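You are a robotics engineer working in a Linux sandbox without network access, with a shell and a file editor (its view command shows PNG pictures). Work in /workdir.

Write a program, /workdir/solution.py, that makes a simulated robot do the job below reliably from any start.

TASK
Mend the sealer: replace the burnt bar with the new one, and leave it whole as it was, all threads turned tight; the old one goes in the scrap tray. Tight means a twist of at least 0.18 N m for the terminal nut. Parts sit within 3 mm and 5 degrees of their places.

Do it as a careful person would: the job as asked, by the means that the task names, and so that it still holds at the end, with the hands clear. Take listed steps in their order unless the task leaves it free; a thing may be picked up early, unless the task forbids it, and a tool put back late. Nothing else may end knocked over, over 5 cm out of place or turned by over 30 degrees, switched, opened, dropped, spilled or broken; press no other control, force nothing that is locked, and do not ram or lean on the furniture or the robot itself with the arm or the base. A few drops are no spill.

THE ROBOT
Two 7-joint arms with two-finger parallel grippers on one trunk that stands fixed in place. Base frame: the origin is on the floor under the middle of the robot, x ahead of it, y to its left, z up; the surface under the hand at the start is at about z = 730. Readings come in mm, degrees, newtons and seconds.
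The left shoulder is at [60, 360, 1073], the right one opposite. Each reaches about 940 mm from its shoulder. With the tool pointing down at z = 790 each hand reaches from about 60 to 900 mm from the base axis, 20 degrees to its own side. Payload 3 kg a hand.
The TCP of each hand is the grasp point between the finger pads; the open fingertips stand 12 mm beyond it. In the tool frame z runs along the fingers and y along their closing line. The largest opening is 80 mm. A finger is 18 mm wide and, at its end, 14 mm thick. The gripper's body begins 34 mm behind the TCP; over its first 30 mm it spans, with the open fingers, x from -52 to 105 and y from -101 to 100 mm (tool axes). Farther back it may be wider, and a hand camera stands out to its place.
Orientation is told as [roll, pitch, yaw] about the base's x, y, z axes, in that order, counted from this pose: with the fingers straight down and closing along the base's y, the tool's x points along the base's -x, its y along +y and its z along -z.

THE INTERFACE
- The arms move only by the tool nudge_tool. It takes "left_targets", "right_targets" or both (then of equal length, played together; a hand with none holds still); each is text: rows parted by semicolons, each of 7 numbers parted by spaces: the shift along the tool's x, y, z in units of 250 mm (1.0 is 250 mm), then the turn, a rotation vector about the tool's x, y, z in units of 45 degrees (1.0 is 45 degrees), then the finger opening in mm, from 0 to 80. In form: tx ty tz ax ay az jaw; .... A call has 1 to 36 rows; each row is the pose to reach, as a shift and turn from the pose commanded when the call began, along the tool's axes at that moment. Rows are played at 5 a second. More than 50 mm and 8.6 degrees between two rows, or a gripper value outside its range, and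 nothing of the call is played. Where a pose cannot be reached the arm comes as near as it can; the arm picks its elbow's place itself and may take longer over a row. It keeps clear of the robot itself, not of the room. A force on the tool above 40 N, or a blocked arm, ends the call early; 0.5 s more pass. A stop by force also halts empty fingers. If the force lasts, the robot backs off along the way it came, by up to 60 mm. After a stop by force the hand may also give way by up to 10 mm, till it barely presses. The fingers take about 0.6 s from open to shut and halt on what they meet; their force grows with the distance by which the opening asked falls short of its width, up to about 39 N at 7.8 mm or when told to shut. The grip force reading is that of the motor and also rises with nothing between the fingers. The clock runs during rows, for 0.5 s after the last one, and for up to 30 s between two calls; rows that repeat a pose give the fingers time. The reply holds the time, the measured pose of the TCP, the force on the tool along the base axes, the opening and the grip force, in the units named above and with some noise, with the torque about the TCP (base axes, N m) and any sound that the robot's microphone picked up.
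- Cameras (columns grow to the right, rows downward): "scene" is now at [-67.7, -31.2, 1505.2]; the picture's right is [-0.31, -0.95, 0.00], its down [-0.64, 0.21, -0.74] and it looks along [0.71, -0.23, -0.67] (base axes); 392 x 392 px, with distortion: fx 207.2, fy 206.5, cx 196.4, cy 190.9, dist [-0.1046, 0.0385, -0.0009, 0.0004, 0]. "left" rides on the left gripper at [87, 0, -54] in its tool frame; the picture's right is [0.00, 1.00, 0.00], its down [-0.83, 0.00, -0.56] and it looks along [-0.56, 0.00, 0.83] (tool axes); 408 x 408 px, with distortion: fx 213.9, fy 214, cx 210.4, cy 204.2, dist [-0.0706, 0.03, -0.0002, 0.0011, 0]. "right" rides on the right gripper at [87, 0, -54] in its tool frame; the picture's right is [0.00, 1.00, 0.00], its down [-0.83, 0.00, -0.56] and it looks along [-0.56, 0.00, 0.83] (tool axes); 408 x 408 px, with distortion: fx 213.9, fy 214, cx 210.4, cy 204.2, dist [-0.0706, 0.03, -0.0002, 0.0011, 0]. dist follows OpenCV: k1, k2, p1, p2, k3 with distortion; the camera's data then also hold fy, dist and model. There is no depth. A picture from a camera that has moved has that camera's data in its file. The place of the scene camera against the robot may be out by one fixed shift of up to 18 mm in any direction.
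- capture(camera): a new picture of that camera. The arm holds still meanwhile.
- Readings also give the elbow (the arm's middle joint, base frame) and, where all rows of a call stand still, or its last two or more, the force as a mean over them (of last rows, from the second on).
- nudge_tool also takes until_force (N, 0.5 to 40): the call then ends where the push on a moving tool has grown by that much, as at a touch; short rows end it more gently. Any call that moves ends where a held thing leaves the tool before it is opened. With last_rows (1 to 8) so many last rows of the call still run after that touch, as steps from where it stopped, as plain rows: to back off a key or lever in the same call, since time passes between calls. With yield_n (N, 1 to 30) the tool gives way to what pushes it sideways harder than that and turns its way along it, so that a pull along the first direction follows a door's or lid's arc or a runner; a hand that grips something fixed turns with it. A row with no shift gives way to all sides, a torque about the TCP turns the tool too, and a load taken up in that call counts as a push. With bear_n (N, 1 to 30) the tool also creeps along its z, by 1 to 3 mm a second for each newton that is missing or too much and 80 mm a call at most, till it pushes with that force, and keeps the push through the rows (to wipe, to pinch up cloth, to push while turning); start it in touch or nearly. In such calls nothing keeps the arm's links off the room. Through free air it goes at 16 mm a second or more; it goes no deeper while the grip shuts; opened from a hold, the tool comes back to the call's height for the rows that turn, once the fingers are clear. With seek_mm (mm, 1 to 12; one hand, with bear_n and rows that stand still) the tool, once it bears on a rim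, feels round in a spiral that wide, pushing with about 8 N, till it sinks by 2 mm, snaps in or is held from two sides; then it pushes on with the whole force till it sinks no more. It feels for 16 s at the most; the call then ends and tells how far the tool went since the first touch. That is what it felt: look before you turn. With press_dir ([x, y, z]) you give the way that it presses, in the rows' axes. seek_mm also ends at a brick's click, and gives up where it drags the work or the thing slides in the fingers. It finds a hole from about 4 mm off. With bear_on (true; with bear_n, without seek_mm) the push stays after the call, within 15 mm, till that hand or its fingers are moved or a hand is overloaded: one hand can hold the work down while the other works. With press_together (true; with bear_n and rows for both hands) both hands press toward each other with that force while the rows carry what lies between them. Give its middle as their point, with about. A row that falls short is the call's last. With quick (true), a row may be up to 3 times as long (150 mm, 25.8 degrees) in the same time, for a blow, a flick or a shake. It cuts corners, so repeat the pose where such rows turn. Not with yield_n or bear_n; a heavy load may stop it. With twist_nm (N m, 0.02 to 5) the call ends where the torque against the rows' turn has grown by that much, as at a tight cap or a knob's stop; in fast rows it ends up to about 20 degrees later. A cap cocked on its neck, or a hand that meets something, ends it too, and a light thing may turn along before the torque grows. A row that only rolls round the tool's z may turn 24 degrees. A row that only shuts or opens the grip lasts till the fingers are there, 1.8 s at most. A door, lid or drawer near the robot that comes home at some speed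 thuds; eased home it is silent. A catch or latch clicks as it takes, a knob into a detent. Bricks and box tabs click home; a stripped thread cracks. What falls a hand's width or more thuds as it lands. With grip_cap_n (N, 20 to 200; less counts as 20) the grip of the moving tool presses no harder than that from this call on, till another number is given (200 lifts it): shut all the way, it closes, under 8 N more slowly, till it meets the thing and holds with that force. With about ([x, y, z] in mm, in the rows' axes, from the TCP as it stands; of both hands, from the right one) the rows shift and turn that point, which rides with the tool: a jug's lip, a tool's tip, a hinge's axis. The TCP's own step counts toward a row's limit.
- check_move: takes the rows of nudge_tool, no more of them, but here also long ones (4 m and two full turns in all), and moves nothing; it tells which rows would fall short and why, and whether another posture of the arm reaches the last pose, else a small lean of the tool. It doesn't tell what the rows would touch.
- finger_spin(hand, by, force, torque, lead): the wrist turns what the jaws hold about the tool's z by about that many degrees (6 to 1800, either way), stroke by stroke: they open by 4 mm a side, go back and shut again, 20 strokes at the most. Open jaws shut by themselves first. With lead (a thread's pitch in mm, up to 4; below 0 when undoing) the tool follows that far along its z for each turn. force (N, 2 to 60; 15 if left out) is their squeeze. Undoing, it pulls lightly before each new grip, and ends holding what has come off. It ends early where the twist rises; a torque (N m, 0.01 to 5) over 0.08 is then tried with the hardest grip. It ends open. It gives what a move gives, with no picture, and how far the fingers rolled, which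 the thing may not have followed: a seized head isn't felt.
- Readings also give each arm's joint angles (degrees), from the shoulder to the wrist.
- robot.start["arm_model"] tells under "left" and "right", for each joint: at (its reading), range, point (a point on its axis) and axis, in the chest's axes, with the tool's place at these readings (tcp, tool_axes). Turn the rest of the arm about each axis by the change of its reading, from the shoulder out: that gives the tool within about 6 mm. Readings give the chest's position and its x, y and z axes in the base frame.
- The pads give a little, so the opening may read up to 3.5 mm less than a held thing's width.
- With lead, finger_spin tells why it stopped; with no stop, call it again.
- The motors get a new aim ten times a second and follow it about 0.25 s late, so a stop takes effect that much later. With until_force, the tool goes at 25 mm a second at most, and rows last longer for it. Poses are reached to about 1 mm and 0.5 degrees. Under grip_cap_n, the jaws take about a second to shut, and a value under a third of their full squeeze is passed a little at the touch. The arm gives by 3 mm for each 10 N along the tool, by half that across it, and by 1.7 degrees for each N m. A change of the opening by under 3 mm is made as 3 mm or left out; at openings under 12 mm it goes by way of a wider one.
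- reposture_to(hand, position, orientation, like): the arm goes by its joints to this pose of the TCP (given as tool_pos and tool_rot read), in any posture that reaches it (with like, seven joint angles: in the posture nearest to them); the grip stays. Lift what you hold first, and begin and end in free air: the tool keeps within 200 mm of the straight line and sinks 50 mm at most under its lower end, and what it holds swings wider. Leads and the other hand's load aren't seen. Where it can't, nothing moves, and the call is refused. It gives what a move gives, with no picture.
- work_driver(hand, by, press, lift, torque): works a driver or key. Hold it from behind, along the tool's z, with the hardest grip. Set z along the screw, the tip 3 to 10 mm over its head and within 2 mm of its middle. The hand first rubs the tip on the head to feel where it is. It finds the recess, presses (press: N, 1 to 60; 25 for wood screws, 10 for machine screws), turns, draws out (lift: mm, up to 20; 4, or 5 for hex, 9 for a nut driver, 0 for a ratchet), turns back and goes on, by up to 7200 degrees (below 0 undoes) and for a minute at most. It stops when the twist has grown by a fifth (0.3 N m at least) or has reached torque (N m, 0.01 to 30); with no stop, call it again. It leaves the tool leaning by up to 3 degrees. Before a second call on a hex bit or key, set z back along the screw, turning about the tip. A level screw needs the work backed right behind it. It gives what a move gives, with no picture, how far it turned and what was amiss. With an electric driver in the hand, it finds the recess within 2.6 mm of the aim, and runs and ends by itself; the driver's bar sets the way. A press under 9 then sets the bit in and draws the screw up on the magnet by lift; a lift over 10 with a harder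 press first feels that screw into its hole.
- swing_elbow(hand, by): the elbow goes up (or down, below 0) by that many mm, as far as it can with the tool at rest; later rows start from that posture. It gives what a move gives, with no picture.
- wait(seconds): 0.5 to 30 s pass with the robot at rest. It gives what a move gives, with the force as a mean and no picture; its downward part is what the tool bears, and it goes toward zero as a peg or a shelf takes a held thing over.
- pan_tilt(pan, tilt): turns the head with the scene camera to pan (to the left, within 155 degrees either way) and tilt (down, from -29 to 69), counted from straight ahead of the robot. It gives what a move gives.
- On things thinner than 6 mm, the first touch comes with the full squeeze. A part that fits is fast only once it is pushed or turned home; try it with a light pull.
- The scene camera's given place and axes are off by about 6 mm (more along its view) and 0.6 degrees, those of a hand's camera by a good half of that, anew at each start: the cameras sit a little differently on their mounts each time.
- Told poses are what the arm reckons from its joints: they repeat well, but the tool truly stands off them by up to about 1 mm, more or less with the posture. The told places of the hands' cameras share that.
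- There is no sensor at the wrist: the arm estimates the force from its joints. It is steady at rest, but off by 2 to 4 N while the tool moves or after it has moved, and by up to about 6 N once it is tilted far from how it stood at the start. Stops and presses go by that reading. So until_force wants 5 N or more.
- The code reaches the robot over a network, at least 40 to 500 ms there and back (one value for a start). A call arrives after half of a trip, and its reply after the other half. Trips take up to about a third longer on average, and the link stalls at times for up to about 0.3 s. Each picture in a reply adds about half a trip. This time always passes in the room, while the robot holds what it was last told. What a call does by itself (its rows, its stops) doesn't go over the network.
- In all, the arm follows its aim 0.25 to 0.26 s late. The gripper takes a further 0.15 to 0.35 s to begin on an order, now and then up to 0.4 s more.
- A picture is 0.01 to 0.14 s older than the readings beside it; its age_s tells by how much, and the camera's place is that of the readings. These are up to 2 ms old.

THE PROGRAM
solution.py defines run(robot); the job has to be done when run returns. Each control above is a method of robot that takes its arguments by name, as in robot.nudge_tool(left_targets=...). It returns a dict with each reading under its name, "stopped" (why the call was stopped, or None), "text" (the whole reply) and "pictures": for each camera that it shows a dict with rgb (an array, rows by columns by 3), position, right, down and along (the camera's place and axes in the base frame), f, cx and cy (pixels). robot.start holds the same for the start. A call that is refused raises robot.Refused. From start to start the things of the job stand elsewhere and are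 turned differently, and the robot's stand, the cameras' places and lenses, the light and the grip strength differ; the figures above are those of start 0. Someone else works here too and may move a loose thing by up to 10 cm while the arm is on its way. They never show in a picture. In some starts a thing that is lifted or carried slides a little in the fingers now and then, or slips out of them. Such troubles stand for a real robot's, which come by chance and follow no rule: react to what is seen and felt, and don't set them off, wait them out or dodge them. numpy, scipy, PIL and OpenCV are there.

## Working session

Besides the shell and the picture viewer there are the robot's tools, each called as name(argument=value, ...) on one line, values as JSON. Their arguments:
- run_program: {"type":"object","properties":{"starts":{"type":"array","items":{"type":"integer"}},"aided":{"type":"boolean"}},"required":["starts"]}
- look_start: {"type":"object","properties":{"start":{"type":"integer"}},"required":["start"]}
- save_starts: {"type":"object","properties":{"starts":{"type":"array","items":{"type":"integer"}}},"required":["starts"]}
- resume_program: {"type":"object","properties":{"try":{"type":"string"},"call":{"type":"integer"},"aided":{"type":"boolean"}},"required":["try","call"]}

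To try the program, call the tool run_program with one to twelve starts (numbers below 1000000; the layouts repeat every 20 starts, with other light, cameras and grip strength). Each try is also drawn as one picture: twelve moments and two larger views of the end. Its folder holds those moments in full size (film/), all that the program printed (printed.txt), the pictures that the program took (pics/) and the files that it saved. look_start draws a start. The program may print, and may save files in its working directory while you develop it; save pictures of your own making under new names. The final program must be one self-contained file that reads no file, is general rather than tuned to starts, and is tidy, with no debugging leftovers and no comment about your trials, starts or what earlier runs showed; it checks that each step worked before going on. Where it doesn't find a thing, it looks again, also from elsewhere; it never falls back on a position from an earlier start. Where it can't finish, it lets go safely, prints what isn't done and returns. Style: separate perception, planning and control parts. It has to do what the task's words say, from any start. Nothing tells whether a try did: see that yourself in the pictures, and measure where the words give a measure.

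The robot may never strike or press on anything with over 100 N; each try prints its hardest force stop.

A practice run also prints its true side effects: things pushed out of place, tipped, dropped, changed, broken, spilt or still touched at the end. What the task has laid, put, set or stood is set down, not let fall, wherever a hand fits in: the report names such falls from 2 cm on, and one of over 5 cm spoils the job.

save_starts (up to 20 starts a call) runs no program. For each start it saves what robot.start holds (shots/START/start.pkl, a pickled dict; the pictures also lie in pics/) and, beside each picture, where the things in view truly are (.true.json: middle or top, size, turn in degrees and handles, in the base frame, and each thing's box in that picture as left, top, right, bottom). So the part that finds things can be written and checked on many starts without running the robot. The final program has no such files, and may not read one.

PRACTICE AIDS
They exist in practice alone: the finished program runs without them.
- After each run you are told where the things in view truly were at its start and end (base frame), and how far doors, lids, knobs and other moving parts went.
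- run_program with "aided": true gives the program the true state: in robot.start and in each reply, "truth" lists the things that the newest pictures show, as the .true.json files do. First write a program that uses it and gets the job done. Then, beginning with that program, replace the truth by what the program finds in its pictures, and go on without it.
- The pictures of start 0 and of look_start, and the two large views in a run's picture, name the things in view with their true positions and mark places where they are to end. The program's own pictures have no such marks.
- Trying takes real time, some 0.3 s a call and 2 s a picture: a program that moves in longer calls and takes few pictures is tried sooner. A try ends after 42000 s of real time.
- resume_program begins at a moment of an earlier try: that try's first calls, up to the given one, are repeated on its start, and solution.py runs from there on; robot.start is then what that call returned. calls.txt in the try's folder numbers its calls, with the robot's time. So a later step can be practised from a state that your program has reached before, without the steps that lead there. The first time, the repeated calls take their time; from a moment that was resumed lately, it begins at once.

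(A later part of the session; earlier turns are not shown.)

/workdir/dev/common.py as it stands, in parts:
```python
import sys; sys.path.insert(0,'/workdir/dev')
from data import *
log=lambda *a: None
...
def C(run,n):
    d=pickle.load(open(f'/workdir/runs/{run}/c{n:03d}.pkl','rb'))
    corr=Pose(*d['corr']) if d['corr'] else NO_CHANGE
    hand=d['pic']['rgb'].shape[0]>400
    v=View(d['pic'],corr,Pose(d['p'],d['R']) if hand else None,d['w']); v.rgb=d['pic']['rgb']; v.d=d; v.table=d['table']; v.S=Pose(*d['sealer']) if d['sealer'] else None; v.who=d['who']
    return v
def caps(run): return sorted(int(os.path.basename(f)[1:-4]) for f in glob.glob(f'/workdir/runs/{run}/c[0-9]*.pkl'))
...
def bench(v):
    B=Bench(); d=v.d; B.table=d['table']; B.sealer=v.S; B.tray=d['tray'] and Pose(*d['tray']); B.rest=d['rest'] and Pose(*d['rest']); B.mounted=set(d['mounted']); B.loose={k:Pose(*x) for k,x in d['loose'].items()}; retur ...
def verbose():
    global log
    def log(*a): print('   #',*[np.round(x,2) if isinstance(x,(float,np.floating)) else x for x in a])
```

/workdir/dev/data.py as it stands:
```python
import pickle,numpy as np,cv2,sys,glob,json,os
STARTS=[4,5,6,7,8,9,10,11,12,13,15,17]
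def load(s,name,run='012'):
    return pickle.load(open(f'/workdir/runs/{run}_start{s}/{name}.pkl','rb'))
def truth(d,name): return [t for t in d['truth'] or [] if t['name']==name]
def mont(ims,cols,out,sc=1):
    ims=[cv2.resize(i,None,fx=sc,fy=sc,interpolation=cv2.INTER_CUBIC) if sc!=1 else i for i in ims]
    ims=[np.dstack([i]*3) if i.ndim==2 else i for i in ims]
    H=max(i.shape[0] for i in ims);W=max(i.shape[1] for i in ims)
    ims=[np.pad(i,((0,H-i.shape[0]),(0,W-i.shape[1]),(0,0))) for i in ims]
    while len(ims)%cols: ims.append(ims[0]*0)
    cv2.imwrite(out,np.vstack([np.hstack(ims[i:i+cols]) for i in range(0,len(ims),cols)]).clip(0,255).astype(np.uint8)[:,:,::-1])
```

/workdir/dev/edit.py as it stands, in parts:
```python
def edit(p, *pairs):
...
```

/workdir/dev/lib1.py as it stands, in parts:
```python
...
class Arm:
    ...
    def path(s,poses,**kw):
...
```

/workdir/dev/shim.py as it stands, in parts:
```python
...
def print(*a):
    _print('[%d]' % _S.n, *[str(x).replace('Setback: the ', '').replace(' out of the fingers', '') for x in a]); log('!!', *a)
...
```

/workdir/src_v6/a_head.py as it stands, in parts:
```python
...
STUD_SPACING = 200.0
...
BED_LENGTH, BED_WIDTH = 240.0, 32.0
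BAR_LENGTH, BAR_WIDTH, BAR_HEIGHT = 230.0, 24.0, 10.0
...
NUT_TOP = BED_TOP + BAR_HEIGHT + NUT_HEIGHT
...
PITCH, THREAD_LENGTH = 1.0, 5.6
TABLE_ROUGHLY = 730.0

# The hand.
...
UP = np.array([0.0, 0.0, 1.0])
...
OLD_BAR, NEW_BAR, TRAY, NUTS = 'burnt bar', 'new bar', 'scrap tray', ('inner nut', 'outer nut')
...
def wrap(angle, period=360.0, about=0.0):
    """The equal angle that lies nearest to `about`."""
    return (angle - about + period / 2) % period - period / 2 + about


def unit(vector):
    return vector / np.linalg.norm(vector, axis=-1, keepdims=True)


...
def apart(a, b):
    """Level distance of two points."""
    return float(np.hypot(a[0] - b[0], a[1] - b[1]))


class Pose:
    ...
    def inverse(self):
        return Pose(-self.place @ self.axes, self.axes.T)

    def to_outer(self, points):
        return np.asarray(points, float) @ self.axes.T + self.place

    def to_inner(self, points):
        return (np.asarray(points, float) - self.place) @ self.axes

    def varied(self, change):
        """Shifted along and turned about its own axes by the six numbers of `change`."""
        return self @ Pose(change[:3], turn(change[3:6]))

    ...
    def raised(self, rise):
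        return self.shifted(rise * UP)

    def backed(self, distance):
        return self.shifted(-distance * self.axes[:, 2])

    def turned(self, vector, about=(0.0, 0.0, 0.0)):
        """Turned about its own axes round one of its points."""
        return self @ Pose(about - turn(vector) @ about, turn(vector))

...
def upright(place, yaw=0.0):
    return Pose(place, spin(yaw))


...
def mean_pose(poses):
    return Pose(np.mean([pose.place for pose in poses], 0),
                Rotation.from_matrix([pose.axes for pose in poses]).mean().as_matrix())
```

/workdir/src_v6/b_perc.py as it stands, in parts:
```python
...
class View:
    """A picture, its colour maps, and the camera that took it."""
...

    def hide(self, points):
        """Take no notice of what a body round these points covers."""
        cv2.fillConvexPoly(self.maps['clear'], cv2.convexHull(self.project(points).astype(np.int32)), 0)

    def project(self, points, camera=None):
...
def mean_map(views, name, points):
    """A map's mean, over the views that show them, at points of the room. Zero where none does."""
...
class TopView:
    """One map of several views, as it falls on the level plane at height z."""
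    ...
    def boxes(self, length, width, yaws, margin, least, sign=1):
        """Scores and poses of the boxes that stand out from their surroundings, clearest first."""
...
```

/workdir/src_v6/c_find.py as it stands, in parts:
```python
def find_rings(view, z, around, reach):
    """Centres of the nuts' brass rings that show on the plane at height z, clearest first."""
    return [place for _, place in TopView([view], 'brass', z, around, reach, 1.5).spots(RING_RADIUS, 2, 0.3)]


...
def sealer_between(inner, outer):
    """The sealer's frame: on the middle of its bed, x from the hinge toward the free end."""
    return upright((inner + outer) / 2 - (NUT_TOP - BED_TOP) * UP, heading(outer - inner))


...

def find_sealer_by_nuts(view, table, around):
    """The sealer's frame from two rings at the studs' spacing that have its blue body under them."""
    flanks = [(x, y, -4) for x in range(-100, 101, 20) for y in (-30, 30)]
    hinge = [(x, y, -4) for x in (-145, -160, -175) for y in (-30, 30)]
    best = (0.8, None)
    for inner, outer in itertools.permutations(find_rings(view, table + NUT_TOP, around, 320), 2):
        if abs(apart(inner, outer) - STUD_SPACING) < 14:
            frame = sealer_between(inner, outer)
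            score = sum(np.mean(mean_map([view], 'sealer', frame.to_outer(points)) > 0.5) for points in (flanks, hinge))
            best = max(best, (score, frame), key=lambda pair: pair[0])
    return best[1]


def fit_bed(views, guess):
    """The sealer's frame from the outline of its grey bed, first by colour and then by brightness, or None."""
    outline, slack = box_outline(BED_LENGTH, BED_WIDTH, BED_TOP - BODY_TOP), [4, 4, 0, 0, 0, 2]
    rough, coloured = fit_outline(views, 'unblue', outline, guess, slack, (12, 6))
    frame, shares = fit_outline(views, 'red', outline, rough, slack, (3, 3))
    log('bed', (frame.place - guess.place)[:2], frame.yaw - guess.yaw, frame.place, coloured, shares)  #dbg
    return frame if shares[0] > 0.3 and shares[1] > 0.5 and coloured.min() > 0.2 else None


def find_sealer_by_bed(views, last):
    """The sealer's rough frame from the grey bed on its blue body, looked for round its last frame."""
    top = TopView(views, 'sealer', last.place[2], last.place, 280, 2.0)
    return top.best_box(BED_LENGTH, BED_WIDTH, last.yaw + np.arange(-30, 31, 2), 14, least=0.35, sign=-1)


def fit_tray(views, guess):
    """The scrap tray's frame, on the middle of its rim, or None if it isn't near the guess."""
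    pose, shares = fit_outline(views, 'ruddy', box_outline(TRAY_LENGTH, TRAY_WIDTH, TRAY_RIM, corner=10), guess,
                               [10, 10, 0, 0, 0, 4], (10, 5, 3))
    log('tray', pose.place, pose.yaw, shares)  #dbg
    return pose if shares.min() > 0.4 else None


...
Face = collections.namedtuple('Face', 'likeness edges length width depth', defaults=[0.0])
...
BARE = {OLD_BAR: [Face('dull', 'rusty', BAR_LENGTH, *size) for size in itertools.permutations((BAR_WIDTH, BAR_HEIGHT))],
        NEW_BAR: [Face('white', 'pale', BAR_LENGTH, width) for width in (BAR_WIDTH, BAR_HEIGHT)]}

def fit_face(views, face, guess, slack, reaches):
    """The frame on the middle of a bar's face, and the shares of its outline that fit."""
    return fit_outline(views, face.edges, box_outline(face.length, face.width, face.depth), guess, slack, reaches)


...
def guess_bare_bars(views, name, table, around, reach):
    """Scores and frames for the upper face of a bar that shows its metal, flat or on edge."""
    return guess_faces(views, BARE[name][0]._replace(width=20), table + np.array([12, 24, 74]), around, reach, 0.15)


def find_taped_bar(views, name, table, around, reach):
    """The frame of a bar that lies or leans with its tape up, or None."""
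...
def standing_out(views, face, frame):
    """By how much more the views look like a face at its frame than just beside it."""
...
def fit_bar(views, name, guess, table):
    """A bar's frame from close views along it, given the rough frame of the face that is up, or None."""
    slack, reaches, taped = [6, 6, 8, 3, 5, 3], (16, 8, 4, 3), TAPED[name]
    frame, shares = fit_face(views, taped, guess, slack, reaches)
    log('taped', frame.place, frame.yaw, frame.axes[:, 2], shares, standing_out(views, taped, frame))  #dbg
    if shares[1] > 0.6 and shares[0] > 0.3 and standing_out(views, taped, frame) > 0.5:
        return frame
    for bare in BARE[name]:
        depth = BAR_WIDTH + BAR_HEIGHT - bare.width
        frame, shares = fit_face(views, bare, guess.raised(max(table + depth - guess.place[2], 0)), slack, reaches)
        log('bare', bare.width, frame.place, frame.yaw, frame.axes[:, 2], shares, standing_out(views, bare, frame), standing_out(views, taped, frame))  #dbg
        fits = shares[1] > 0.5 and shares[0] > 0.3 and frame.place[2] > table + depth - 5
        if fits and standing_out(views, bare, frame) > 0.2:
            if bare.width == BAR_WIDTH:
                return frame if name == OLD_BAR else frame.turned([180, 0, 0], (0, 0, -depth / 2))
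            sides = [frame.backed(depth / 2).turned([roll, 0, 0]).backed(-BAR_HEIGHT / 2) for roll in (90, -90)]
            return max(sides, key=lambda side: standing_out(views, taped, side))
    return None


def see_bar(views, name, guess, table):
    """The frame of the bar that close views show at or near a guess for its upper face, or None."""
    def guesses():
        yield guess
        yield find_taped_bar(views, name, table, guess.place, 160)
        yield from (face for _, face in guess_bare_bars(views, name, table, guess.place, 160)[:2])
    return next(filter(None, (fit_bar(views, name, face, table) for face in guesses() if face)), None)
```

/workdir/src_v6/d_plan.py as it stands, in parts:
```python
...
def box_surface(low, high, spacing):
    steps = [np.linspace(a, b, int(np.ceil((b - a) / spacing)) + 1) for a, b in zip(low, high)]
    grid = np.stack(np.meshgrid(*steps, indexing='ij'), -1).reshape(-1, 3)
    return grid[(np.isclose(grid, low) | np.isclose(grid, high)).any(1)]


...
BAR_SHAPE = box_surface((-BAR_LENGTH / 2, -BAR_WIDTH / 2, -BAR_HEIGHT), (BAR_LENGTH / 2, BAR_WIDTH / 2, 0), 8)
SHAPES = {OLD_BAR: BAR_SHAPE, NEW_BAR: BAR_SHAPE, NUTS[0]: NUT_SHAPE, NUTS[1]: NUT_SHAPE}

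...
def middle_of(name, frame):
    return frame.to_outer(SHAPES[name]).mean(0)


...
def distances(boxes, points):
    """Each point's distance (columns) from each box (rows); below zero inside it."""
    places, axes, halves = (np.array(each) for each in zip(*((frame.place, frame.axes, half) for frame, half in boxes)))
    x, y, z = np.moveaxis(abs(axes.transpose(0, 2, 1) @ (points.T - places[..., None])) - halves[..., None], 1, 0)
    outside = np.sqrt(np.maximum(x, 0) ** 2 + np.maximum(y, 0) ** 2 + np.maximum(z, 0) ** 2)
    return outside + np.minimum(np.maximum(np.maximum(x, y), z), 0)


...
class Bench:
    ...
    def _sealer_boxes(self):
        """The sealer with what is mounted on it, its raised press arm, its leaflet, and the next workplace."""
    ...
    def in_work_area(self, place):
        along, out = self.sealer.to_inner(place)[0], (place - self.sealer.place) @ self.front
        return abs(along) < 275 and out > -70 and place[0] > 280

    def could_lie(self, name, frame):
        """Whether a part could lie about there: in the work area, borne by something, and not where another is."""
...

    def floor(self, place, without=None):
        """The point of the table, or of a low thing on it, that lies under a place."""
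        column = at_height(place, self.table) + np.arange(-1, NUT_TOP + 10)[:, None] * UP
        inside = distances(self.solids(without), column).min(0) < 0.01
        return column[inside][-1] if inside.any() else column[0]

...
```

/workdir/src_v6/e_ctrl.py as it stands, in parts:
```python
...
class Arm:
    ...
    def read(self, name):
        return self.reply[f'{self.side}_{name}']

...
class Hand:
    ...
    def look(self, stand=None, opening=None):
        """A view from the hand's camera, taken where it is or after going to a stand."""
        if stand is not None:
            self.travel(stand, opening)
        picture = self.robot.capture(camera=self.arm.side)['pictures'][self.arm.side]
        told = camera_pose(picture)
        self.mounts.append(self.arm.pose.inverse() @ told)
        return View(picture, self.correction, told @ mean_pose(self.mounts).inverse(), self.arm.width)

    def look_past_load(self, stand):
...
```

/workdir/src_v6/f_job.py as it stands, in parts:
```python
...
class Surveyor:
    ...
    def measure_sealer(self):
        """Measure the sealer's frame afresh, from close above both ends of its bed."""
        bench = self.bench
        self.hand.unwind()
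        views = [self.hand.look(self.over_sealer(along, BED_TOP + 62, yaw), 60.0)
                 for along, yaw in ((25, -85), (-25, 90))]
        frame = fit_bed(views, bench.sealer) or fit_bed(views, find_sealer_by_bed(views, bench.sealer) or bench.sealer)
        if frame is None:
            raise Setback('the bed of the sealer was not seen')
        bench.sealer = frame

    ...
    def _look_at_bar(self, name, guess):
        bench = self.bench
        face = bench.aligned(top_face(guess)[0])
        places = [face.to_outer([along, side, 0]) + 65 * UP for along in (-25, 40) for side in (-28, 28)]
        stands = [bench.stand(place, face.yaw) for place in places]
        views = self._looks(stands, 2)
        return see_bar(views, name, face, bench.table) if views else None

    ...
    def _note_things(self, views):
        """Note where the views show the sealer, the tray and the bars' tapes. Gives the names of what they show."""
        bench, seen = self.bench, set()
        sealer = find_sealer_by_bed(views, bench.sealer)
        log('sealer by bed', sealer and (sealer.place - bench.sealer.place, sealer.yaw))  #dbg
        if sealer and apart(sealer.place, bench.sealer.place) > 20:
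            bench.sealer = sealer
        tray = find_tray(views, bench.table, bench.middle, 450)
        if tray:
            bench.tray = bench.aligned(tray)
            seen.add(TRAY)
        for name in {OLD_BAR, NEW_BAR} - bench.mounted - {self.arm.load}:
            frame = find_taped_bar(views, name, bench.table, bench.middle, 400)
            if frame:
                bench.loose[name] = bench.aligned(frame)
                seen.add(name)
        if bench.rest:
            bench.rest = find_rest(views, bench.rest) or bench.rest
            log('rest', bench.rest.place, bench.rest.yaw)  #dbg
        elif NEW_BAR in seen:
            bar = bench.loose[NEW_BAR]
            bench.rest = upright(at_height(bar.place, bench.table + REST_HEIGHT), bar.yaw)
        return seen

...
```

```bash
cd /workdir && cat > /tmp/e1.py <<'E'
import sys; sys.path.insert(0,'/workdir/dev')
from edit import edit
edit('a_head.py',('TABLE_ROUGHLY = 730.0\n','TABLE_ROUGHLY, FARTHEST_SHIFT = 730.0, 125.0\n'))
edit('b_perc.py',
('''    def hide(self, points):
        """Take no notice of what a body round these points covers."""
        cv2.fillConvexPoly(self.maps['clear'], cv2.convexHull(self.project(points).astype(np.int32)), 0)
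''','''    def hide(self, points, name='clear'):
        """Take no notice, at all or in one map, of what a body round these points covers."""
        ahead = points[unit(self.camera.to_inner(points))[:, 2] > 0.37]
        if len(ahead):
            cv2.fillConvexPoly(self.maps[name], cv2.convexHull(self.project(ahead).astype(np.int32)), 0)
'''))
edit('c_find.py',
(('def find_sealer_by_nuts(view, table, around):','def fit_bed('),
'''def blue_share(views, frame):
    """How much of the body of a sealer at this frame looks blue, beside its bed and at its hinge."""
    flanks = [(x, y, -4) for x in range(-100, 101, 20) for y in (-30, 30)]
    hinge = [(x, y, -4) for x in (-145, -160, -175) for y in (-30, 30)]
    return np.mean([np.mean(mean_map(views, 'sealer', frame.to_outer(points)) > 0.5) for points in (flanks, hinge)])


def find_sealer_by_nuts(view, table, around):
    """The sealer's frame from two rings at the studs' spacing that have its blue body under them, or None."""
    pairs = itertools.permutations(find_rings(view, table + NUT_TOP, around, 320), 2)
    frames = [sealer_between(*pair) for pair in pairs if abs(apart(*pair) - STUD_SPACING) < 14]
    best = max(frames, key=lambda frame: blue_share([view], frame), default=None)
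    return best if best and blue_share([view], best) > 0.4 else None


'''),
(('def find_sealer_by_bed(views, last):','def fit_tray('),
'''def find_sealer_by_bed(views, last):
    """The sealer's rough frame from the grey bed on its blue body, looked for round its last frame, or that one."""
    top = TopView(views, 'sealer', last.place[2], last.place, 280, 2.0)
    beds = top.boxes(BED_LENGTH, BED_WIDTH, last.yaw + np.arange(-30, 31, 2), 14, least=0.35, sign=-1)
    return next((bed for _, bed in beds if apart(bed.place, last.place) < FARTHEST_SHIFT), last)


'''),
('''        if fits and standing_out(views, bare, frame) > 0.2:''','''        if fits and (shares.min() > 0.75 or standing_out(views, bare, frame) > 0.2):'''),
(('def see_bar(views, name, guess, table):',None),
'''def see_bars(views, name, guess, table):
    """The frames at which close views show a bar, at or near a guess for its upper face."""
    def guesses():
        yield guess
        yield find_taped_bar(views, name, table, guess.place, 160)
        yield from (face for _, face in guess_bare_bars(views, name, table, guess.place, 160)[:3])
    return filter(None, (fit_bar(views, name, face, table) for face in guesses() if face))
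'''),
('table + np.array([12, 24, 74])','table + np.array([12, 24, 70])'))
edit('d_plan.py',
('''SHAPES = {''','''BED_SHAPE = box_surface((-BED_LENGTH / 2, -BED_WIDTH / 2, -1), (BED_LENGTH / 2, BED_WIDTH / 2, 0), 8)
SHAPES = {'''),
('''    def floor(self, place, without=None):''','''    def could_be_bar(self, frame):
        """Whether a thing that looks like a bar can be one: it is in the work area, and not sunk in the sealer."""
        underside = frame.to_outer(BAR_SHAPE) - 4 * UP
        return self.in_work_area(frame.place)

    def floor(self, place, without=None):'''))
edit('e_ctrl.py',
('''        return View(picture, self.correction, told @ mean_pose(self.mounts).inverse(), self.arm.width)
''','''        view = View(picture, self.correction, told @ mean_pose(self.mounts).inverse(), self.arm.width)
        if self.bench.sealer:
            view.hide(self.bench.sealer.to_outer(BED_SHAPE), 'white')
        return view
'''))
edit('f_job.py',
('fit_bed(views, find_sealer_by_bed(views, bench.sealer) or bench.sealer)','fit_bed(views, find_sealer_by_bed(views, bench.sealer))'),
('''        return see_bar(views, name, face, bench.table) if views else None''','''        return next(filter(bench.could_be_bar, see_bars(views, name, face, bench.table)), None) if views else None'''),
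(('''        log('sealer by bed\'''','''            bench.sealer = sealer
        tray'''),'''        log('sealer by bed', sealer.place - bench.sealer.place, sealer.yaw, blue_share(views, sealer), blue_share(views, bench.sealer))  #dbg
        if apart(sealer.place, bench.sealer.place) > 20 and blue_share(views, sealer) > blue_share(views, bench.sealer):
'''))
edit('d_plan.py',
(('''    def could_be_bar(self, frame):''','''    def floor(self'''),'''    def could_be_bar(self, frame):
        """Whether what looks like a bar can be one: it is in the work area, and its core is not in the sealer."""
        core = frame.to_outer([(x, 0, -BAR_HEIGHT / 2) for x in range(-80, 81, 20)])
        sunk = distances(self._sealer_boxes()[:3], core + 1.5 * UP).min(0) < 0
        return self.in_work_area(frame.place) and sunk.mean() < 0.5

'''))
E
python3 /tmp/e1.py; cat > /tmp/t1.py <<'E'
exec(open('/workdir/dev/common.py').read())
verbose()
def VV(run,ns):
    vs=[C(run,n) for n in ns]
    for v in vs: v.hide(v.S.to_outer(BED_SHAPE),'white')
    return vs
for run,surv,closes in (('037_start46',[165,167,169],[[171,173],[175,177]]),('037_start53',[235,237,239],[[241,243],[252,254],[260,262]])):
    vs=VV(run,surv); B=bench(vs[0]); print(run,B.sealer.place)
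    g=guess_bare_bars(vs,NEW_BAR,B.table,B.sealer.place,300)
    for s,f in g[:4]: print(' guess',round(s,2),f.place,f.yaw,B.could_lie(NEW_BAR,f))
    for c in closes:
        vs=VV(run,c); print(' close',c)
        f=next(filter(B.could_be_bar,see_bars(vs,NEW_BAR,g[0][1],B.table)),None)
        print('  =>',f and (f.place,f.yaw,f.axes[:,2]))
E
python3 /tmp/t1.py
```

```text
037_start46 [ 687.01 -144.84  794.4 ]
 guess 0.63 [ 647.01 -142.34  800.4 ] 89.99999999999999 True
 guess 0.42 [827.01 -62.34 742.4 ] 89.99999999999999 False
 guess 0.41 [827.01  27.66 742.4 ] 92.99999999999999 False
 guess 0.4 [799.51 120.16 800.4 ] 24.0 False
 close [171, 173]
   # taped [ 648.94 -130.51  798.26] 88.53 [ 0.01 -0.    1.  ] [0.05 0.95] 0.0
   # bare 24.0 [ 648.47 -139.34  791.35] 88.84 [0.12 0.04 0.99] [0.91 0.64] -0.03 0.0
   # bare 10.0 [ 655.43 -144.11  794.62] 88.18 [-0.06  0.04  1.  ] [0.13 0.2 ] -0.0 0.0
   # bar new bar [] None [0. 0.]
   # taped [725.03 -60.87 804.36] 134.21 [0.18 0.35 0.92] [0.   0.08] 0.0
   # bare 24.0 [713.59 -52.48 804.76] 140.9 [ 0.04 -0.15  0.99] [0.13 0.25] 0.28 -0.01
   # bare 10.0 [747.99 -49.59 785.4 ] 130.99 [-0.07 -0.03  1.  ] [0.01 0.21] 0.25 0.0
   # taped [784.35 -40.52 796.69] 66.58 [0.02 0.07 1.  ] [0.   0.07] 0.0
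   # bare 24.0 [777.91 -48.13 799.74] 67.98 [-0.17  0.16  0.97] [0.25 0.18] 0.26 0.0
   # bare 10.0 [792.07  -1.66 798.44] 69.26 [-0.04 -0.29  0.96] [0.29 0.18] 0.25 0.0
   # taped [ 788.88 -122.56  804.94] 119.6 [-0.02  0.03  1.  ] [0.25 0.05] 0.01
   # bare 24.0 [ 756.84 -109.25  813.93] 133.91 [0.13 0.11 0.99] [0.45 0.17] 0.27 0.0
   # bare 10.0 [ 765.17 -115.23  810.01] 134.84 [ 0.05 -0.05  1.  ] [0.42 0.22] 0.23 0.0
  => None
 close [175, 177]
   # taped [ 649.25 -109.37  797.83] 88.54 [-0.02  0.    1.  ] [0.25 0.96] 0.01
   # bare 24.0 [ 646.97 -138.68  788.16] 89.1 [0.01 0.02 1.  ] [0.92 0.71] -0.03 0.0
   # bare 10.0 [ 655.33 -140.89  796.39] 90.18 [0.01 0.05 1.  ] [0.93 0.38] 0.0 0.0
   # bar new bar [] None [0. 0.]
   # taped [ 526.7  -164.19  730.2 ] 88.58 [-0.05 -0.12  0.99] [0.42 0.19] 0.04
   # bare 24.0 [ 524.96 -175.6   722.72] 87.21 [-0.19 -0.22  0.96] [0.61 0.18] 0.06 -0.01
   # bare 10.0 [ 535.32 -169.75  741.17] 86.96 [-0.01 -0.18  0.98] [1.   0.16] 0.13 0.03
   # taped [ 533.92 -179.78  738.05] 93.25 [-0.1  -0.    0.99] [0.18 0.2 ] 0.02
   # bare 24.0 [ 535.02 -177.37  737.94] 98.92 [-0.03  0.04  1.  ] [0.17 0.2 ] 0.12 0.03
   # bare 10.0 [ 529.38 -154.37  734.88] 83.3 [ 0.1  -0.27  0.96] [0.5  0.17] 0.13 0.02
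   # taped [755.08   0.71 758.76] 94.94 [-0.    0.18  0.98] [0.   0.06] 0.0
   # bare 24.0 [739.73 -15.36 778.39] 89.47 [0.06 0.03 1.  ] [0.3  0.43] 0.21 -0.02
   # bare 10.0 [744.97  10.69 741.95] 90.48 [ 0.09 -0.02  1.  ] [0.12 0.34] -0.04 0.0
  => None
037_start53 [ 688.18 -144.89  794.4 ]
 guess 0.64 [ 648.18 -149.89  800.4 ] 87.0 True
 guess 0.49 [875.68  47.61 742.4 ] 9.0 False
 guess 0.48 [833.18  40.11 754.4 ] 9.0 False
 guess 0.48 [865.68  45.11 754.4 ] 9.0 False
 close [241, 243]
   # taped [ 649.08 -150.14  797.57] 85.15 [-0.02  0.    1.  ] [0.   0.97] -0.0
   # bare 24.0 [ 649.94 -146.26  794.91] 85.3 [ 0.33 -0.03  0.94] [0.88 0.83] 0.09 0.0
  => (array([ 646.61, -146.01,  785.49]), 85.29695044052657, array([-0.33,  0.03, -0.94]))
 close [252, 254]
   # taped [ 651.59 -116.29  796.89] 85.23 [-0.04  0.    1.  ] [0.25 0.97] 0.01
   # bare 24.0 [ 649.39 -146.32  795.83] 85.29 [-0.02  0.    1.  ] [0.91 0.87] 0.19 -0.01
  => (array([ 649.59, -146.35,  785.84]), 85.28635700556636, array([ 0.02, -0.  , -1.  ]))
 close [260, 262]
   # taped [ 651.65 -114.92  796.62] 85.4 [0.02 0.   1.  ] [0.25 0.98] 0.0
   # bare 24.0 [ 648.67 -146.22  791.03] 86.03 [0.23 0.03 0.97] [0.92 0.67] 0.04 0.0
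   # bare 10.0 [ 655.6  -151.43  795.72] 86.51 [-0.03  0.04  1.  ] [0.2  0.24] 0.05 0.0
   # bar new bar [] None [0. 0.]
   # taped [ 783.19 -140.8   768.95] 86.01 [-0.02  0.09  1.  ] [0.   0.15] -0.0
   # bare 24.0 [ 779.64 -138.79  754.72] 89.79 [-0.37  0.13  0.92] [0.18 0.25] 0.57 -0.0
   # bare 10.0 [ 781.53 -139.4   754.69] 91.24 [-0.02  0.2   0.98] [0.42 0.17] 0.32 0.0
   # taped [ 795.75 -102.68  767.23] 96.65 [0.02 0.11 0.99] [0.3 0.1] -0.0
   # bare 24.0 [780.07 -79.21 744.27] 90.64 [-0.38 -0.06  0.92] [0.24 0.51] 0.44 -0.01
   # bare 10.0 [774.68 -72.69 751.51] 90.39 [-0.12  0.09  0.99] [0.63 0.32] 0.53 0.0
   # taped [ 779.   -157.24  774.63] 89.44 [-0.01  0.    1.  ] [0.   0.15] -0.0
   # bare 24.0 [ 780.84 -107.8   745.02] 86.31 [-0.13  0.23  0.96] [0.05 0.41] 0.52 0.0
   # bare 10.0 [ 773.3  -147.64  760.1 ] 89.76 [-0.04  0.12  0.99] [0.04 0.21] 0.17 0.0
  => None
```

```bash
cd /workdir && cat > /tmp/t2.py <<'E'
exec(open('/workdir/dev/common.py').read())
out=[]
for run in sorted(os.listdir('/workdir/runs')):
    if int(run[:3])<23: continue
    ns=caps(run); D={}
    for n in ns:
        d=pickle.load(open(f'/workdir/runs/{run}/c{n:03d}.pkl','rb'))
        if '_look_at_bar' in d['who'] and d['truth']: D[n]=d
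    used=set(); last=None
    for n in D:
        if n in used or n+2 not in D: continue
        used|={n,n+2}
        T=[t for t in D[n+2]['truth'] if t['name']=='new bar']
        if not T: continue
        t=T[0]
        if last is None and not out: print(t)
        p=np.array(t.get('middle') or t.get('top'))
        if apart(p,(D[n]['p']+D[n+2]['p'])/2)>60: continue
        key=tuple((p/4).round())
        if key==last and run[:3]!='037': continue
        last=key
        out.append((run,n,t))
pickle.dump(out,open('/tmp/barpairs.pkl','wb')); print(len(out))
E
python3 /tmp/t2.py
```

```text
{'name': 'new bar', 'centre': [533.0, -28.0, 747.0], 'size': [230.0, 24.0, 10.0], 'yaw': -91.0, 'tilt': 0, 'foot_top_z': [742.0, 752.0]}Traceback (most recent call last):
  File "/tmp/t2.py", line 18, in <module>
    if apart(p,(D[n]['p']+D[n+2]['p'])/2)>60: continue
       ~~~~~^^^^^^^^^^^^^^^^^^^^^^^^^^^^^
  File "/workdir/src/a_head.py", line 91, in apart
    return float(np.hypot(a[0] - b[0], a[1] - b[1]))
                          ~^^^
IndexError: too many indices for array: array is 0-dimensional, but 1 were indexed
```

```bash
cd /workdir && sed -i "s/p=np.array(t.get('middle') or t.get('top'))/p=np.array(t['centre'])\n        if t['tilt']<60: continue/; s/if last is None and not out: print(t)//" /tmp/t2.py && python3 /tmp/t2.py && cat > /tmp/t3.py <<'E'
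exec(open('/workdir/dev/common.py').read())
rng=np.random.default_rng(0)
for run,n,t in pickle.load(open('/tmp/barpairs.pkl','rb')):
    vs=[C(run,n),C(run,n+2)]
    for v in vs: v.hide(v.S.to_outer(BED_SHAPE),'white')
    flat=t['tilt']>135; w=24 if flat else 10
    top=upright(np.array(t['centre'])+(5 if flat else 12)*UP,t['yaw'])
    print(run,n,t['centre'],t['tilt'],t['foot_top_z'])
    g=top.varied([3,2,2,0,0,1])
    for name,dep in (('pale',0),('tan',0),('warm',0),('warm',34-w)):
        face=Face('white',name,230,w,dep)
        f,sh=fit_face(vs,face,g,[6,6,8,3,5,3],(16,8,4,3))
        print('     ',name,dep,top.to_inner(f.place).round(1),round(f.tilt),sh,round(standing_out(vs,face,f),2))
E
python3 /tmp/t3.py
```

```text
35
027_start0 58 [458.0, -45.0, 742.0] 90 [730.0, 754.0]
      pale 0 [ 0.  -0.2  0. ] 1 [1.   0.97] 0.94
      tan 0 [  2.6   3.7 -19.1] 32 [0.55 0.41] 0.3
      warm 0 [-0.4  1.4 -3.3] 12 [0.75 0.59] 0.9
      warm 24 [0.2 0.5 4.3] 3 [0.65 0.54] 0.88
027_start7 57 [397.0, -23.0, 742.0] 90 [730.0, 754.0]
      pale 0 [ 0.2 -1.3 -0.7] 1 [0.86 0.99] 0.89
      tan 0 [ 0.8  0.3 -6.1] 13 [0.97 0.67] 0.84
      warm 0 [ 0.8  0.2 -5.9] 13 [0.97 0.66] 0.84
      warm 24 [ 0.6 -1.3  2.9] 6 [1.   0.84] 0.86
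033_start47 276 [586.0, -101.0, 735.0] 180 [730.0, 740.0]
      pale 0 [ 0.3  1.  -2.5] 3 [1. 1.] 0.96
      tan 0 [ 0.2  1.2 -3. ] 3 [0.63 0.57] 0.95
      warm 0 [ 0.2  0.9 -2.1] 2 [0.63 0.63] 0.96
      warm 10 [ 0.6  1.2 -0.2] 3 [0.66 0.63] 0.96
037_start46 171 [649.0, -139.0, 793.0] 180 [788.0, 798.0]
      pale 0 [ 0.3 -0.5 -6.7] 7 [0.91 0.65] -0.03
      tan 0 [ 0.3 -0.3  0.2] 1 [0.9  0.95] -0.04
      warm 0 [0.3 0.1 0.6] 1 [0.97 0.91] -0.04
      warm 10 [-0.2  0.1  0.6] 2 [1.   0.84] -0.04
037_start46 189 [649.0, -139.0, 793.0] 180 [788.0, 798.0]
      pale 0 [ -0.5  -1.7 -10.1] 1 [0.92 0.72] -0.04
      tan 0 [-0.1 -0.7 -0.5] 0 [0.93 0.98] -0.04
      warm 0 [-0.1 -0.4 -0.3] 0 [0.97 0.93] -0.04
      warm 10 [-0.4 -0.6 -0. ] 0 [0.97 0.85] -0.04
037_start46 208 [649.0, -139.0, 793.0] 180 [788.0, 798.0]
      pale 0 [-0.5 -2.1 -9.7] 2 [0.91 0.71] -0.03
      tan 0 [ 0.3 -0.6 -0.4] 1 [0.65 0.94] -0.02
      warm 0 [ 0.3 -0.3 -0.1] 0 [0.86 0.95] -0.02
      warm 10 [-0.2 -0.6 -0.6] 3 [0.86 0.92] -0.02
037_start46 212 [649.0, -139.0, 793.0] 180 [788.0, 798.0]
      pale 0 [-0.2 -1.6 -9.1] 3 [0.91 0.71] -0.04
      tan 0 [ 0.4 -0.2  0.3] 0 [0.82 0.96] -0.02
      warm 0 [0.4 0.1 0.7] 1 [0.85 0.92] -0.02
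      warm 10 [ 0.2 -0.3  0.1] 3 [0.79 0.88] -0.02
037_start46 226 [649.0, -139.0, 793.0] 180 [788.0, 798.0]
      pale 0 [-0.1 -1.2 -8.6] 8 [0.92 0.67] -0.03
      tan 0 [ 0.  -0.7 -1.1] 2 [0.9  0.96] -0.04
      warm 0 [ 0.  -0.3 -0.7] 1 [0.9  0.91] -0.04
      warm 10 [-0.5 -0.6 -0.4] 1 [0.83 0.83] -0.05
037_start51 224 [589.0, -43.0, 735.0] 180 [730.0, 740.0]
      pale 0 [ 0.7 -0.1 -0.6] 1 [1. 1.] 0.96
      tan 0 [ 0.3  0.3 -4.9] 6 [0.64 0.75] 0.97
      warm 0 [-0.  -0.  -2.3] 2 [0.72 0.84] 0.97
      warm 10 [ 0.4 -0.2 -0.5] 3 [0.74 0.75] 0.97
037_start51 232 [589.0, -43.0, 735.0] 180 [730.0, 740.0]
      pale 0 [ 0.8  0.1 -1.3] 0 [1. 1.] 0.97
      tan 0 [ 0.7  0.2 -3.3] 1 [0.79 0.69] 0.97
      warm 0 [ 0.6  0.2 -3.1] 0 [0.87 0.82] 0.97
      warm 10 [ 0.7 -0.1 -1.5] 4 [0.91 0.8 ] 0.97
037_start51 249 [419.0, -16.0, 735.0] 180 [730.0, 740.0]
      pale 0 [-0.3  0.6 -0.5] 1 [1.   0.95] 0.92
      tan 0 [-0.6  0.8 -2.5] 0 [0.99 0.86] 0.92
      warm 0 [-0.8  0.7 -2. ] 1 [0.99 0.92] 0.92
      warm 10 [-0.5  0.4  0. ] 2 [0.99 0.85] 0.92
037_start51 257 [419.0, -16.0, 735.0] 180 [730.0, 740.0]
      pale 0 [-0.4  0.6 -0.5] 0 [1.   0.94] 0.9
      tan 0 [-0.6  0.8 -2.7] 0 [0.98 0.8 ] 0.9
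      warm 0 [-0.7  0.7 -2.3] 1 [0.95 0.9 ] 0.9
      warm 10 [-0.5  0.6  0.1] 1 [0.97 0.87] 0.9
037_start53 241 [649.0, -146.0, 793.0] 180 [788.0, 798.0]
      pale 0 [ 0.2  1.  -3.1] 19 [0.88 0.83] 0.09
      tan 0 [ 0.7  0.5 -0.4] 1 [0.79 0.9 ] 0.09
      warm 0 [0.6 0.8 0.4] 1 [0.79 0.9 ] 0.09
      warm 10 [0.6 1.2 7.9] 4 [0.82 0.72] 0.06
037_start53 252 [649.0, -146.0, 793.0] 180 [788.0, 798.0]
      pale 0 [ 0.3  0.4 -2.2] 1 [0.91 0.87] 0.19
      tan 0 [ 0.4  0.  -1.3] 4 [0.97 0.89] 0.19
      warm 0 [ 0.5  0.2 -1. ] 5 [1.   0.78] 0.18
      warm 10 [0.9 0.7 1.2] 4 [0.99 0.86] 0.16
037_start53 260 [649.0, -146.0, 793.0] 180 [788.0, 798.0]
      pale 0 [ 0.2 -0.3 -7. ] 14 [0.92 0.67] 0.04
      tan 0 [ 0.7  0.2 -0.8] 1 [0.55 0.83] 0.04
      warm 0 [ 0.6  0.5 -0.3] 0 [0.54 0.83] 0.04
      warm 10 [ 0.8 -0.2 -1.9] 4 [0.53 0.78] 0.05
037_start53 264 [649.0, -146.0, 793.0] 180 [788.0, 798.0]
      pale 0 [ 0.4 -0.7 -7.2] 14 [0.92 0.65] 0.04
      tan 0 [ 0.4 -0.1 -1. ] 1 [0.58 0.84] 0.04
      warm 0 [ 0.5  0.2 -0.4] 1 [0.62 0.84] 0.04
      warm 10 [ 0.6 -0.6 -1.9] 3 [0.56 0.74] 0.05
037_start53 278 [649.0, -146.0, 793.0] 180 [788.0, 798.0]
      pale 0 [ 0.3  0.4 -4.4] 22 [0.86 0.77] 0.06
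      tan 0 [ 0.6  0.1 -1. ] 2 [0.54 0.88] 0.05
      warm 0 [ 0.5  0.3 -0.3] 1 [0.58 0.88] 0.05
      warm 10 [1.  0.8 7.4] 4 [0.55 0.81] 0.03
037_start53 289 [649.0, -146.0, 793.0] 180 [788.0, 798.0]
      pale 0 [ 0.4  0.7 -1.2] 1 [0.91 0.88] 0.18
      tan 0 [ 0.6  0.3 -0.4] 3 [1.   0.88] 0.18
      warm 0 [ 0.7  0.5 -0.2] 4 [1.  0.8] 0.17
      warm 10 [1.  1.  1.9] 5 [1.   0.89] 0.15
037_start53 297 [649.0, -146.0, 793.0] 180 [788.0, 798.0]
      pale 0 [ 0.4 -0.3 -7.1] 13 [0.91 0.7 ] 0.03
      tan 0 [ 0.1 -0.  -1.2] 1 [0.57 0.85] 0.04
      warm 0 [ 0.1  0.3 -0.6] 1 [0.57 0.84] 0.04
      warm 10 [ 0.8 -0.6  5.4] 12 [0.48 0.87] 0.03
037_start53 301 [649.0, -146.0, 793.0] 180 [788.0, 798.0]
      pale 0 [ 0.3 -0.7 -7.1] 14 [0.91 0.65] 0.03
      tan 0 [ 0.3 -0.  -0.9] 1 [0.67 0.86] 0.03
      warm 0 [ 0.3  0.2 -0.4] 1 [0.67 0.83] 0.03
      warm 10 [ 0.6 -0.9 -2.7] 3 [0.67 0.76] 0.04
037_start53 313 [649.0, -146.0, 793.0] 180 [788.0, 798.0]
      pale 0 [ 0.4  1.  -3.1] 20 [0.87 0.8 ] 0.07
      tan 0 [ 0.4  0.5 -0.2] 1 [0.68 0.9 ] 0.09
      warm 0 [0.4 0.8 0.5] 1 [0.72 0.88] 0.08
      warm 10 [0.5 1.5 8.7] 4 [0.71 0.73] 0.03
037_start53 324 [649.0, -146.0, 793.0] 180 [788.0, 798.0]
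      pale 0 [ 0.3  0.3 -2.1] 2 [0.91 0.87] 0.18
      tan 0 [ 0.4  0.  -1.1] 3 [0.93 0.86] 0.19
      warm 0 [ 0.4  0.2 -0.9] 4 [1.   0.77] 0.18
      warm 10 [0.8 0.5 1.2] 3 [0.97 0.84] 0.16
037_start53 332 [649.0, -146.0, 793.0] 180 [788.0, 798.0]
      pale 0 [ 0.5 -0.4 -7. ] 14 [0.91 0.66] 0.04
      tan 0 [ 0.4  0.2 -0.7] 1 [0.44 0.82] 0.04
      warm 0 [ 0.4  0.5 -0.1] 0 [0.48 0.83] 0.04
      warm 10 [ 0.6 -0.4 -1.9] 3 [0.47 0.73] 0.04
037_start53 336 [649.0, -146.0, 793.0] 180 [788.0, 798.0]
      pale 0 [ 0.5 -0.1 -6.3] 13 [0.92 0.65] 0.04
      tan 0 [0.6 0.5 0.1] 0 [0.54 0.84] 0.05
      warm 0 [0.8 0.8 0.8] 0 [0.54 0.83] 0.04
      warm 10 [ 0.8  0.  -1. ] 4 [0.53 0.74] 0.05
037_start53 350 [649.0, -146.0, 793.0] 180 [788.0, 798.0]
      pale 0 [ 0.4  0.4 -2.1] 1 [0.89 0.89] 0.18
      tan 0 [ 0.3  0.  -0.9] 3 [0.83 0.88] 0.18
      warm 0 [ 0.6  0.3 -0.4] 4 [1.   0.81] 0.17
      warm 10 [0.8 0.7 1.4] 5 [0.93 0.87] 0.15
037_start53 361 [649.0, -146.0, 793.0] 180 [788.0, 798.0]
      pale 0 [ 1.4  0.4 -6.4] 8 [0.88 0.67] 0.08
      tan 0 [ 0.8  0.2 -1. ] 2 [0.69 0.91] 0.07
      warm 0 [ 0.8  0.6 -0.2] 2 [0.73 0.89] 0.06
      warm 10 [1.2 0.7 6.4] 3 [0.79 0.76] 0.01
037_start53 387 [649.0, -146.0, 793.0] 180 [788.0, 798.0]
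      pale 0 [ 0.4  1.  -2.4] 19 [0.87 0.82] 0.1
      tan 0 [0.4 0.5 0.3] 1 [0.61 0.9 ] 0.1
      warm 0 [0.4 0.8 0.9] 2 [0.72 0.9 ] 0.1
      warm 10 [0.5 1.  7.8] 3 [0.71 0.72] 0.07
037_start53 398 [649.0, -146.0, 793.0] 180 [788.0, 798.0]
      pale 0 [ 0.5  0.3 -2.3] 2 [0.9  0.88] 0.18
      tan 0 [ 0.6  0.  -1.6] 4 [1.   0.85] 0.19
      warm 0 [ 0.7  0.2 -1.3] 4 [1.   0.77] 0.17
      warm 10 [1.  0.7 0.8] 4 [1.   0.83] 0.15
037_start53 402 [649.0, -146.0, 793.0] 180 [788.0, 798.0]
      pale 0 [ 1.5  0.6 -5.4] 8 [0.92 0.7 ] 0.07
      tan 0 [1.  0.5 0.1] 2 [0.86 0.91] 0.06
      warm 0 [1.3 0.8 1. ] 2 [0.83 0.9 ] 0.05
      warm 10 [1.7 1.  7.9] 3 [0.9  0.76] 0.0
037_start53 436 [649.0, -146.0, 793.0] 180 [788.0, 798.0]
      pale 0 [ 0.6  0.4 -1.6] 1 [0.91 0.89] 0.18
      tan 0 [ 0.7  0.  -0.4] 3 [0.86 0.92] 0.18
      warm 0 [ 0.9  0.2 -0.2] 4 [1.   0.83] 0.17
      warm 10 [1.2 0.6 2. ] 4 [1.   0.88] 0.15
037_start53 447 [649.0, -146.0, 793.0] 180 [788.0, 798.0]
      pale 0 [ 1.1  0.6 -6. ] 8 [0.92 0.69] 0.08
      tan 0 [ 0.7  0.4 -0.6] 1 [0.69 0.9 ] 0.07
      warm 0 [0.8 0.7 0.1] 1 [0.69 0.89] 0.06
      warm 10 [1.2 0.7 6.8] 3 [0.69 0.78] 0.01
037_start53 482 [649.0, -146.0, 793.0] 180 [788.0, 798.0]
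      pale 0 [ 0.8  0.1 -6.9] 11 [0.92 0.66] 0.04
      tan 0 [ 0.8  0.4 -0.5] 1 [0.61 0.88] 0.04
      warm 0 [0.8 0.6 0.1] 0 [0.61 0.87] 0.04
      warm 10 [1.2 0.9 7.2] 5 [0.54 0.82] 0.02
037_start53 493 [649.0, -146.0, 793.0] 180 [788.0, 798.0]
      pale 0 [ 0.3  0.5 -1.7] 3 [0.89 0.88] 0.18
      tan 0 [ 0.1  0.2 -0.7] 4 [0.97 0.83] 0.18
      warm 0 [ 0.1  0.4 -0.5] 4 [0.93 0.72] 0.17
      warm 10 [0.3 0.7 1.7] 3 [0.93 0.83] 0.15
037_start53 529 [649.0, -146.0, 793.0] 180 [788.0, 798.0]
      pale 0 [ 0.4 -0.3 -7.3] 12 [0.92 0.68] 0.05
      tan 0 [ 0.4  0.  -0.7] 1 [0.51 0.89] 0.04
      warm 0 [ 0.4  0.3 -0. ] 1 [0.58 0.88] 0.04
      warm 10 [0.9 0.5 7. ] 5 [0.55 0.86] 0.03
037_start53 540 [649.0, -146.0, 793.0] 180 [788.0, 798.0]
      pale 0 [ 0.6  0.6 -5.2] 6 [0.89 0.77] 0.19
      tan 0 [ 0.3  0.2 -1. ] 4 [1.   0.86] 0.18
      warm 0 [ 0.3  0.4 -0.8] 4 [1.   0.77] 0.17
      warm 10 [0.5 0.7 1.1] 4 [1.   0.86] 0.15
```

```bash
cd /workdir && cat > /tmp/e2.py <<'E'
import sys; sys.path.insert(0,'/workdir/dev')
from edit import edit
edit('c_find.py',
('''        NEW_BAR: [Face('white', 'pale', BAR_LENGTH, width) for width in (BAR_WIDTH, BAR_HEIGHT)]}''',
'''        NEW_BAR: [Face('white', edges, BAR_LENGTH, width)
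                  for width in (BAR_WIDTH, BAR_HEIGHT) for edges in ('pale', 'tan')]}'''),
(('''    for bare in BARE[name]:
        depth''','def see_bars('),
'''    fits = []
    for bare in BARE[name]:
        lowest = table + BAR_WIDTH + BAR_HEIGHT - bare.width
        frame, (ends, sides) = fit_face(views, bare, guess.raised(max(lowest - guess.place[2], 0)), slack, reaches)
        log('bare', bare.width, bare.edges, frame.place, frame.yaw, frame.axes[:, 2], ends, sides, standing_out(views, bare, frame))  #dbg
        least = 0.5 if standing_out(views, bare, frame) > 0.2 else 0.8
        if sides > least and ends > 0.3 and frame.place[2] > lowest - 5:
            fits.append((sides + 0.2 * ends, bare.width, frame))
    _, width, frame = max(fits, key=lambda fit: fit[0], default=(0, 0, None))
    if width == BAR_HEIGHT:
        rolled = [frame.backed(BAR_WIDTH / 2).turned([roll, 0, 0]).backed(-BAR_HEIGHT / 2) for roll in (90, -90)]
        return max(rolled, key=lambda side: standing_out(views, taped, side))
    return frame.turned([180, 0, 0], (0, 0, -BAR_HEIGHT / 2)) if frame and name == NEW_BAR else frame


'''))
E
python3 /tmp/e2.py; cat > /tmp/t4.py <<'E'
exec(open('/workdir/dev/common.py').read())
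from multiprocessing import Pool
def one(run):
    ns=caps(run); D={}; res=[]
    for n in ns:
        d=pickle.load(open(f'/workdir/runs/{run}/c{n:03d}.pkl','rb'))
        if '_look_at_bar' in d['who'] and d['truth']: D[n]=d
    used=set(); seen={}
    for n in D:
        if n in used or n+2 not in D: continue
        used|={n,n+2}
        for t in D[n+2]['truth']:
            if t['name'] not in (NEW_BAR,OLD_BAR) or t['tilt']<30: continue
            p=np.array(t['centre'])
            if apart(p,(D[n]['p']+D[n+2]['p'])/2)>50: continue
            key=(t['name'],)+tuple((p/4).round()); seen[key]=seen.get(key,0)+1
            if seen[key]>3: continue
            vs=[C(run,n),C(run,n+2)]; B=bench(vs[0])
            for v in vs: v.hide(v.S.to_outer(BED_SHAPE),'white')
            g=upright(p+[3,-4,7],t['yaw']+1.5)
            f=next(filter(B.could_be_bar,see_bars(vs,t['name'],g,B.table)),None)
            res.append(f"{run} {n} {t['name'][:3]} {t['centre']} {t['tilt']} -> "+(f"{(middle_of(NEW_BAR,f)-p).round(1)} {f.tilt:.0f} {wrap(f.yaw-t['yaw'],180):.1f}" if f else 'None'))
    return res
with Pool(8) as P:
    for r in P.map(one,[r for r in sorted(os.listdir('/workdir/runs')) if int(r[:3])>=23]):
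        for x in r: print(x)
E
nproc; python3 /tmp/t4.py
```

```text
2
025_start40 164 bur [595.0, -160.0, 735.0] 180 -> [-0.1  0.1  0.4] 1 0.5
025_start40 183 bur [595.0, -160.0, 735.0] 180 -> [-0.2 -0.2  1.3] 0 0.6
025_start40 201 bur [595.0, -160.0, 735.0] 180 -> [-0.3  0.1  0.5] 1 0.6
027_start0 58 new [458.0, -45.0, 742.0] 90 -> [ 0. -0.  0.] 89 -0.4
027_start7 57 new [397.0, -23.0, 742.0] 90 -> [-1.1 -0.2 -0.7] 89 0.0
028_start40 146 bur [598.0, -169.0, 735.0] 180 -> [ 0.6 -0.8  1.8] 1 0.1
028_start40 154 bur [598.0, -169.0, 735.0] 180 -> [ 0.7 -0.5  1. ] 1 0.1
028_start40 166 bur [599.0, -79.0, 735.0] 180 -> [ 0.2 -0.6  1. ] 0 0.0
028_start40 182 bur [378.0, -5.0, 735.0] 180 -> [-0.2 -0.3  0.6] 1 0.1
028_start40 203 bur [538.0, -355.0, 739.0] 180 -> [0.2 0.2 1.7] 1 0.0
028_start40 532 bur [538.0, -355.0, 739.0] 180 -> [0.2 0.1 1.4] 1 0.1
028_start41 219 bur [487.0, -320.0, 739.0] 180 -> [-0.3 -0.8  2.6] 2 0.2
028_start41 228 bur [487.0, -320.0, 739.0] 180 -> [-0.3 -0.9  2. ] 2 0.3
028_start41 241 bur [489.0, -325.0, 739.0] 180 -> [0.  0.5 1.8] 3 0.2
028_start41 255 bur [487.0, -325.0, 739.0] 180 -> [-0.   0.   1.4] 4 0.4
028_start41 264 bur [487.0, -325.0, 739.0] 180 -> [-0.1  0.2  1.7] 3 0.4
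028_start41 278 bur [484.0, -325.0, 739.0] 180 -> [-0.2 -0.   1.9] 1 0.2
028_start41 287 bur [484.0, -325.0, 739.0] 180 -> [-0.2  0.2  2. ] 3 0.3
028_start41 301 bur [481.0, -325.0, 739.0] 180 -> [ 0.3 -0.1  2. ] 2 -0.5
028_start41 310 bur [481.0, -325.0, 739.0] 180 -> [-0.  -0.4  1.9] 3 -0.5
028_start41 373 bur [493.0, -309.0, 739.0] 180 -> [ 0.5 -0.8  2.1] 2 0.0
028_start41 745 bur [493.0, -309.0, 739.0] 180 -> [ 0.5 -0.5  2.8] 0 0.0
033_start46 166 bur [543.0, -366.0, 739.0] 180 -> [ 0.3 -0.7 -0.7] 2 0.3
033_start46 178 bur [543.0, -366.0, 739.0] 180 -> [ 0.1 -0.7 -1. ] 1 0.2
033_start47 276 new [586.0, -101.0, 735.0] 180 -> [ 1.  -0.8 -2.5] 177 -0.6
033_start47 284 new [586.0, -101.0, 735.0] 180 -> [ 0.9 -1.1 -1.3] 178 -0.6
033_start47 296 new [586.0, -101.0, 735.0] 180 -> [ 0.5 -1.4 -1.5] 179 -0.6
037_start46 171 new [649.0, -139.0, 793.0] 180 -> [-0.3 -0.3  0.2] 179 -0.5
037_start46 189 new [649.0, -139.0, 793.0] 180 -> [-0.7  0.1 -0.5] 180 -0.5
037_start47 160 bur [446.0, -317.0, 735.0] 180 -> [ 1.2 -0.2 -0. ] 3 -0.1
037_start47 168 bur [446.0, -317.0, 735.0] 180 -> [ 1.1 -0.2  0.3] 3 -0.1
037_start47 656 bur [524.0, -356.0, 739.0] 180 -> [ 0.6 -1.9 -0.3] 2 0.5
037_start51 224 new [589.0, -43.0, 735.0] 180 -> [ 0.  -0.8 -0.6] 179 0.2
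037_start51 232 new [589.0, -43.0, 735.0] 180 -> [ 0.3 -0.8 -1.3] 180 0.3
037_start51 249 new [419.0, -16.0, 735.0] 180 -> [ 0.5  0.4 -0.5] 179 0.0
037_start51 257 new [419.0, -16.0, 735.0] 180 -> [ 0.5  0.5 -0.5] 180 0.0
037_start52 159 bur [328.0, -36.0, 735.0] 180 -> [-0.7 -0.5  1.2] 3 0.5
037_start52 179 bur [482.0, -380.0, 739.0] 180 -> [-0.2 -0.1  2.1] 2 0.6
037_start52 640 bur [482.0, -380.0, 739.0] 180 -> [-0.1 -0.3  1.1] 6 0.7
037_start53 241 new [649.0, -146.0, 793.0] 180 -> [ 0.5 -0.7 -0.4] 179 0.2
037_start53 252 new [649.0, -146.0, 793.0] 180 -> [ 0.4 -0.4 -1.3] 176 0.2
037_start53 278 new [649.0, -146.0, 793.0] 180 -> [ 0.2 -0.6 -1. ] 178 0.1
037_start55 140 bur [591.0, -147.0, 742.0] 90 -> [ 1.2 -0.4  3.1] 85 0.6
037_start55 144 bur [591.0, -147.0, 742.0] 90 -> [ 0.9 -0.2  2.9] 87 0.7
```

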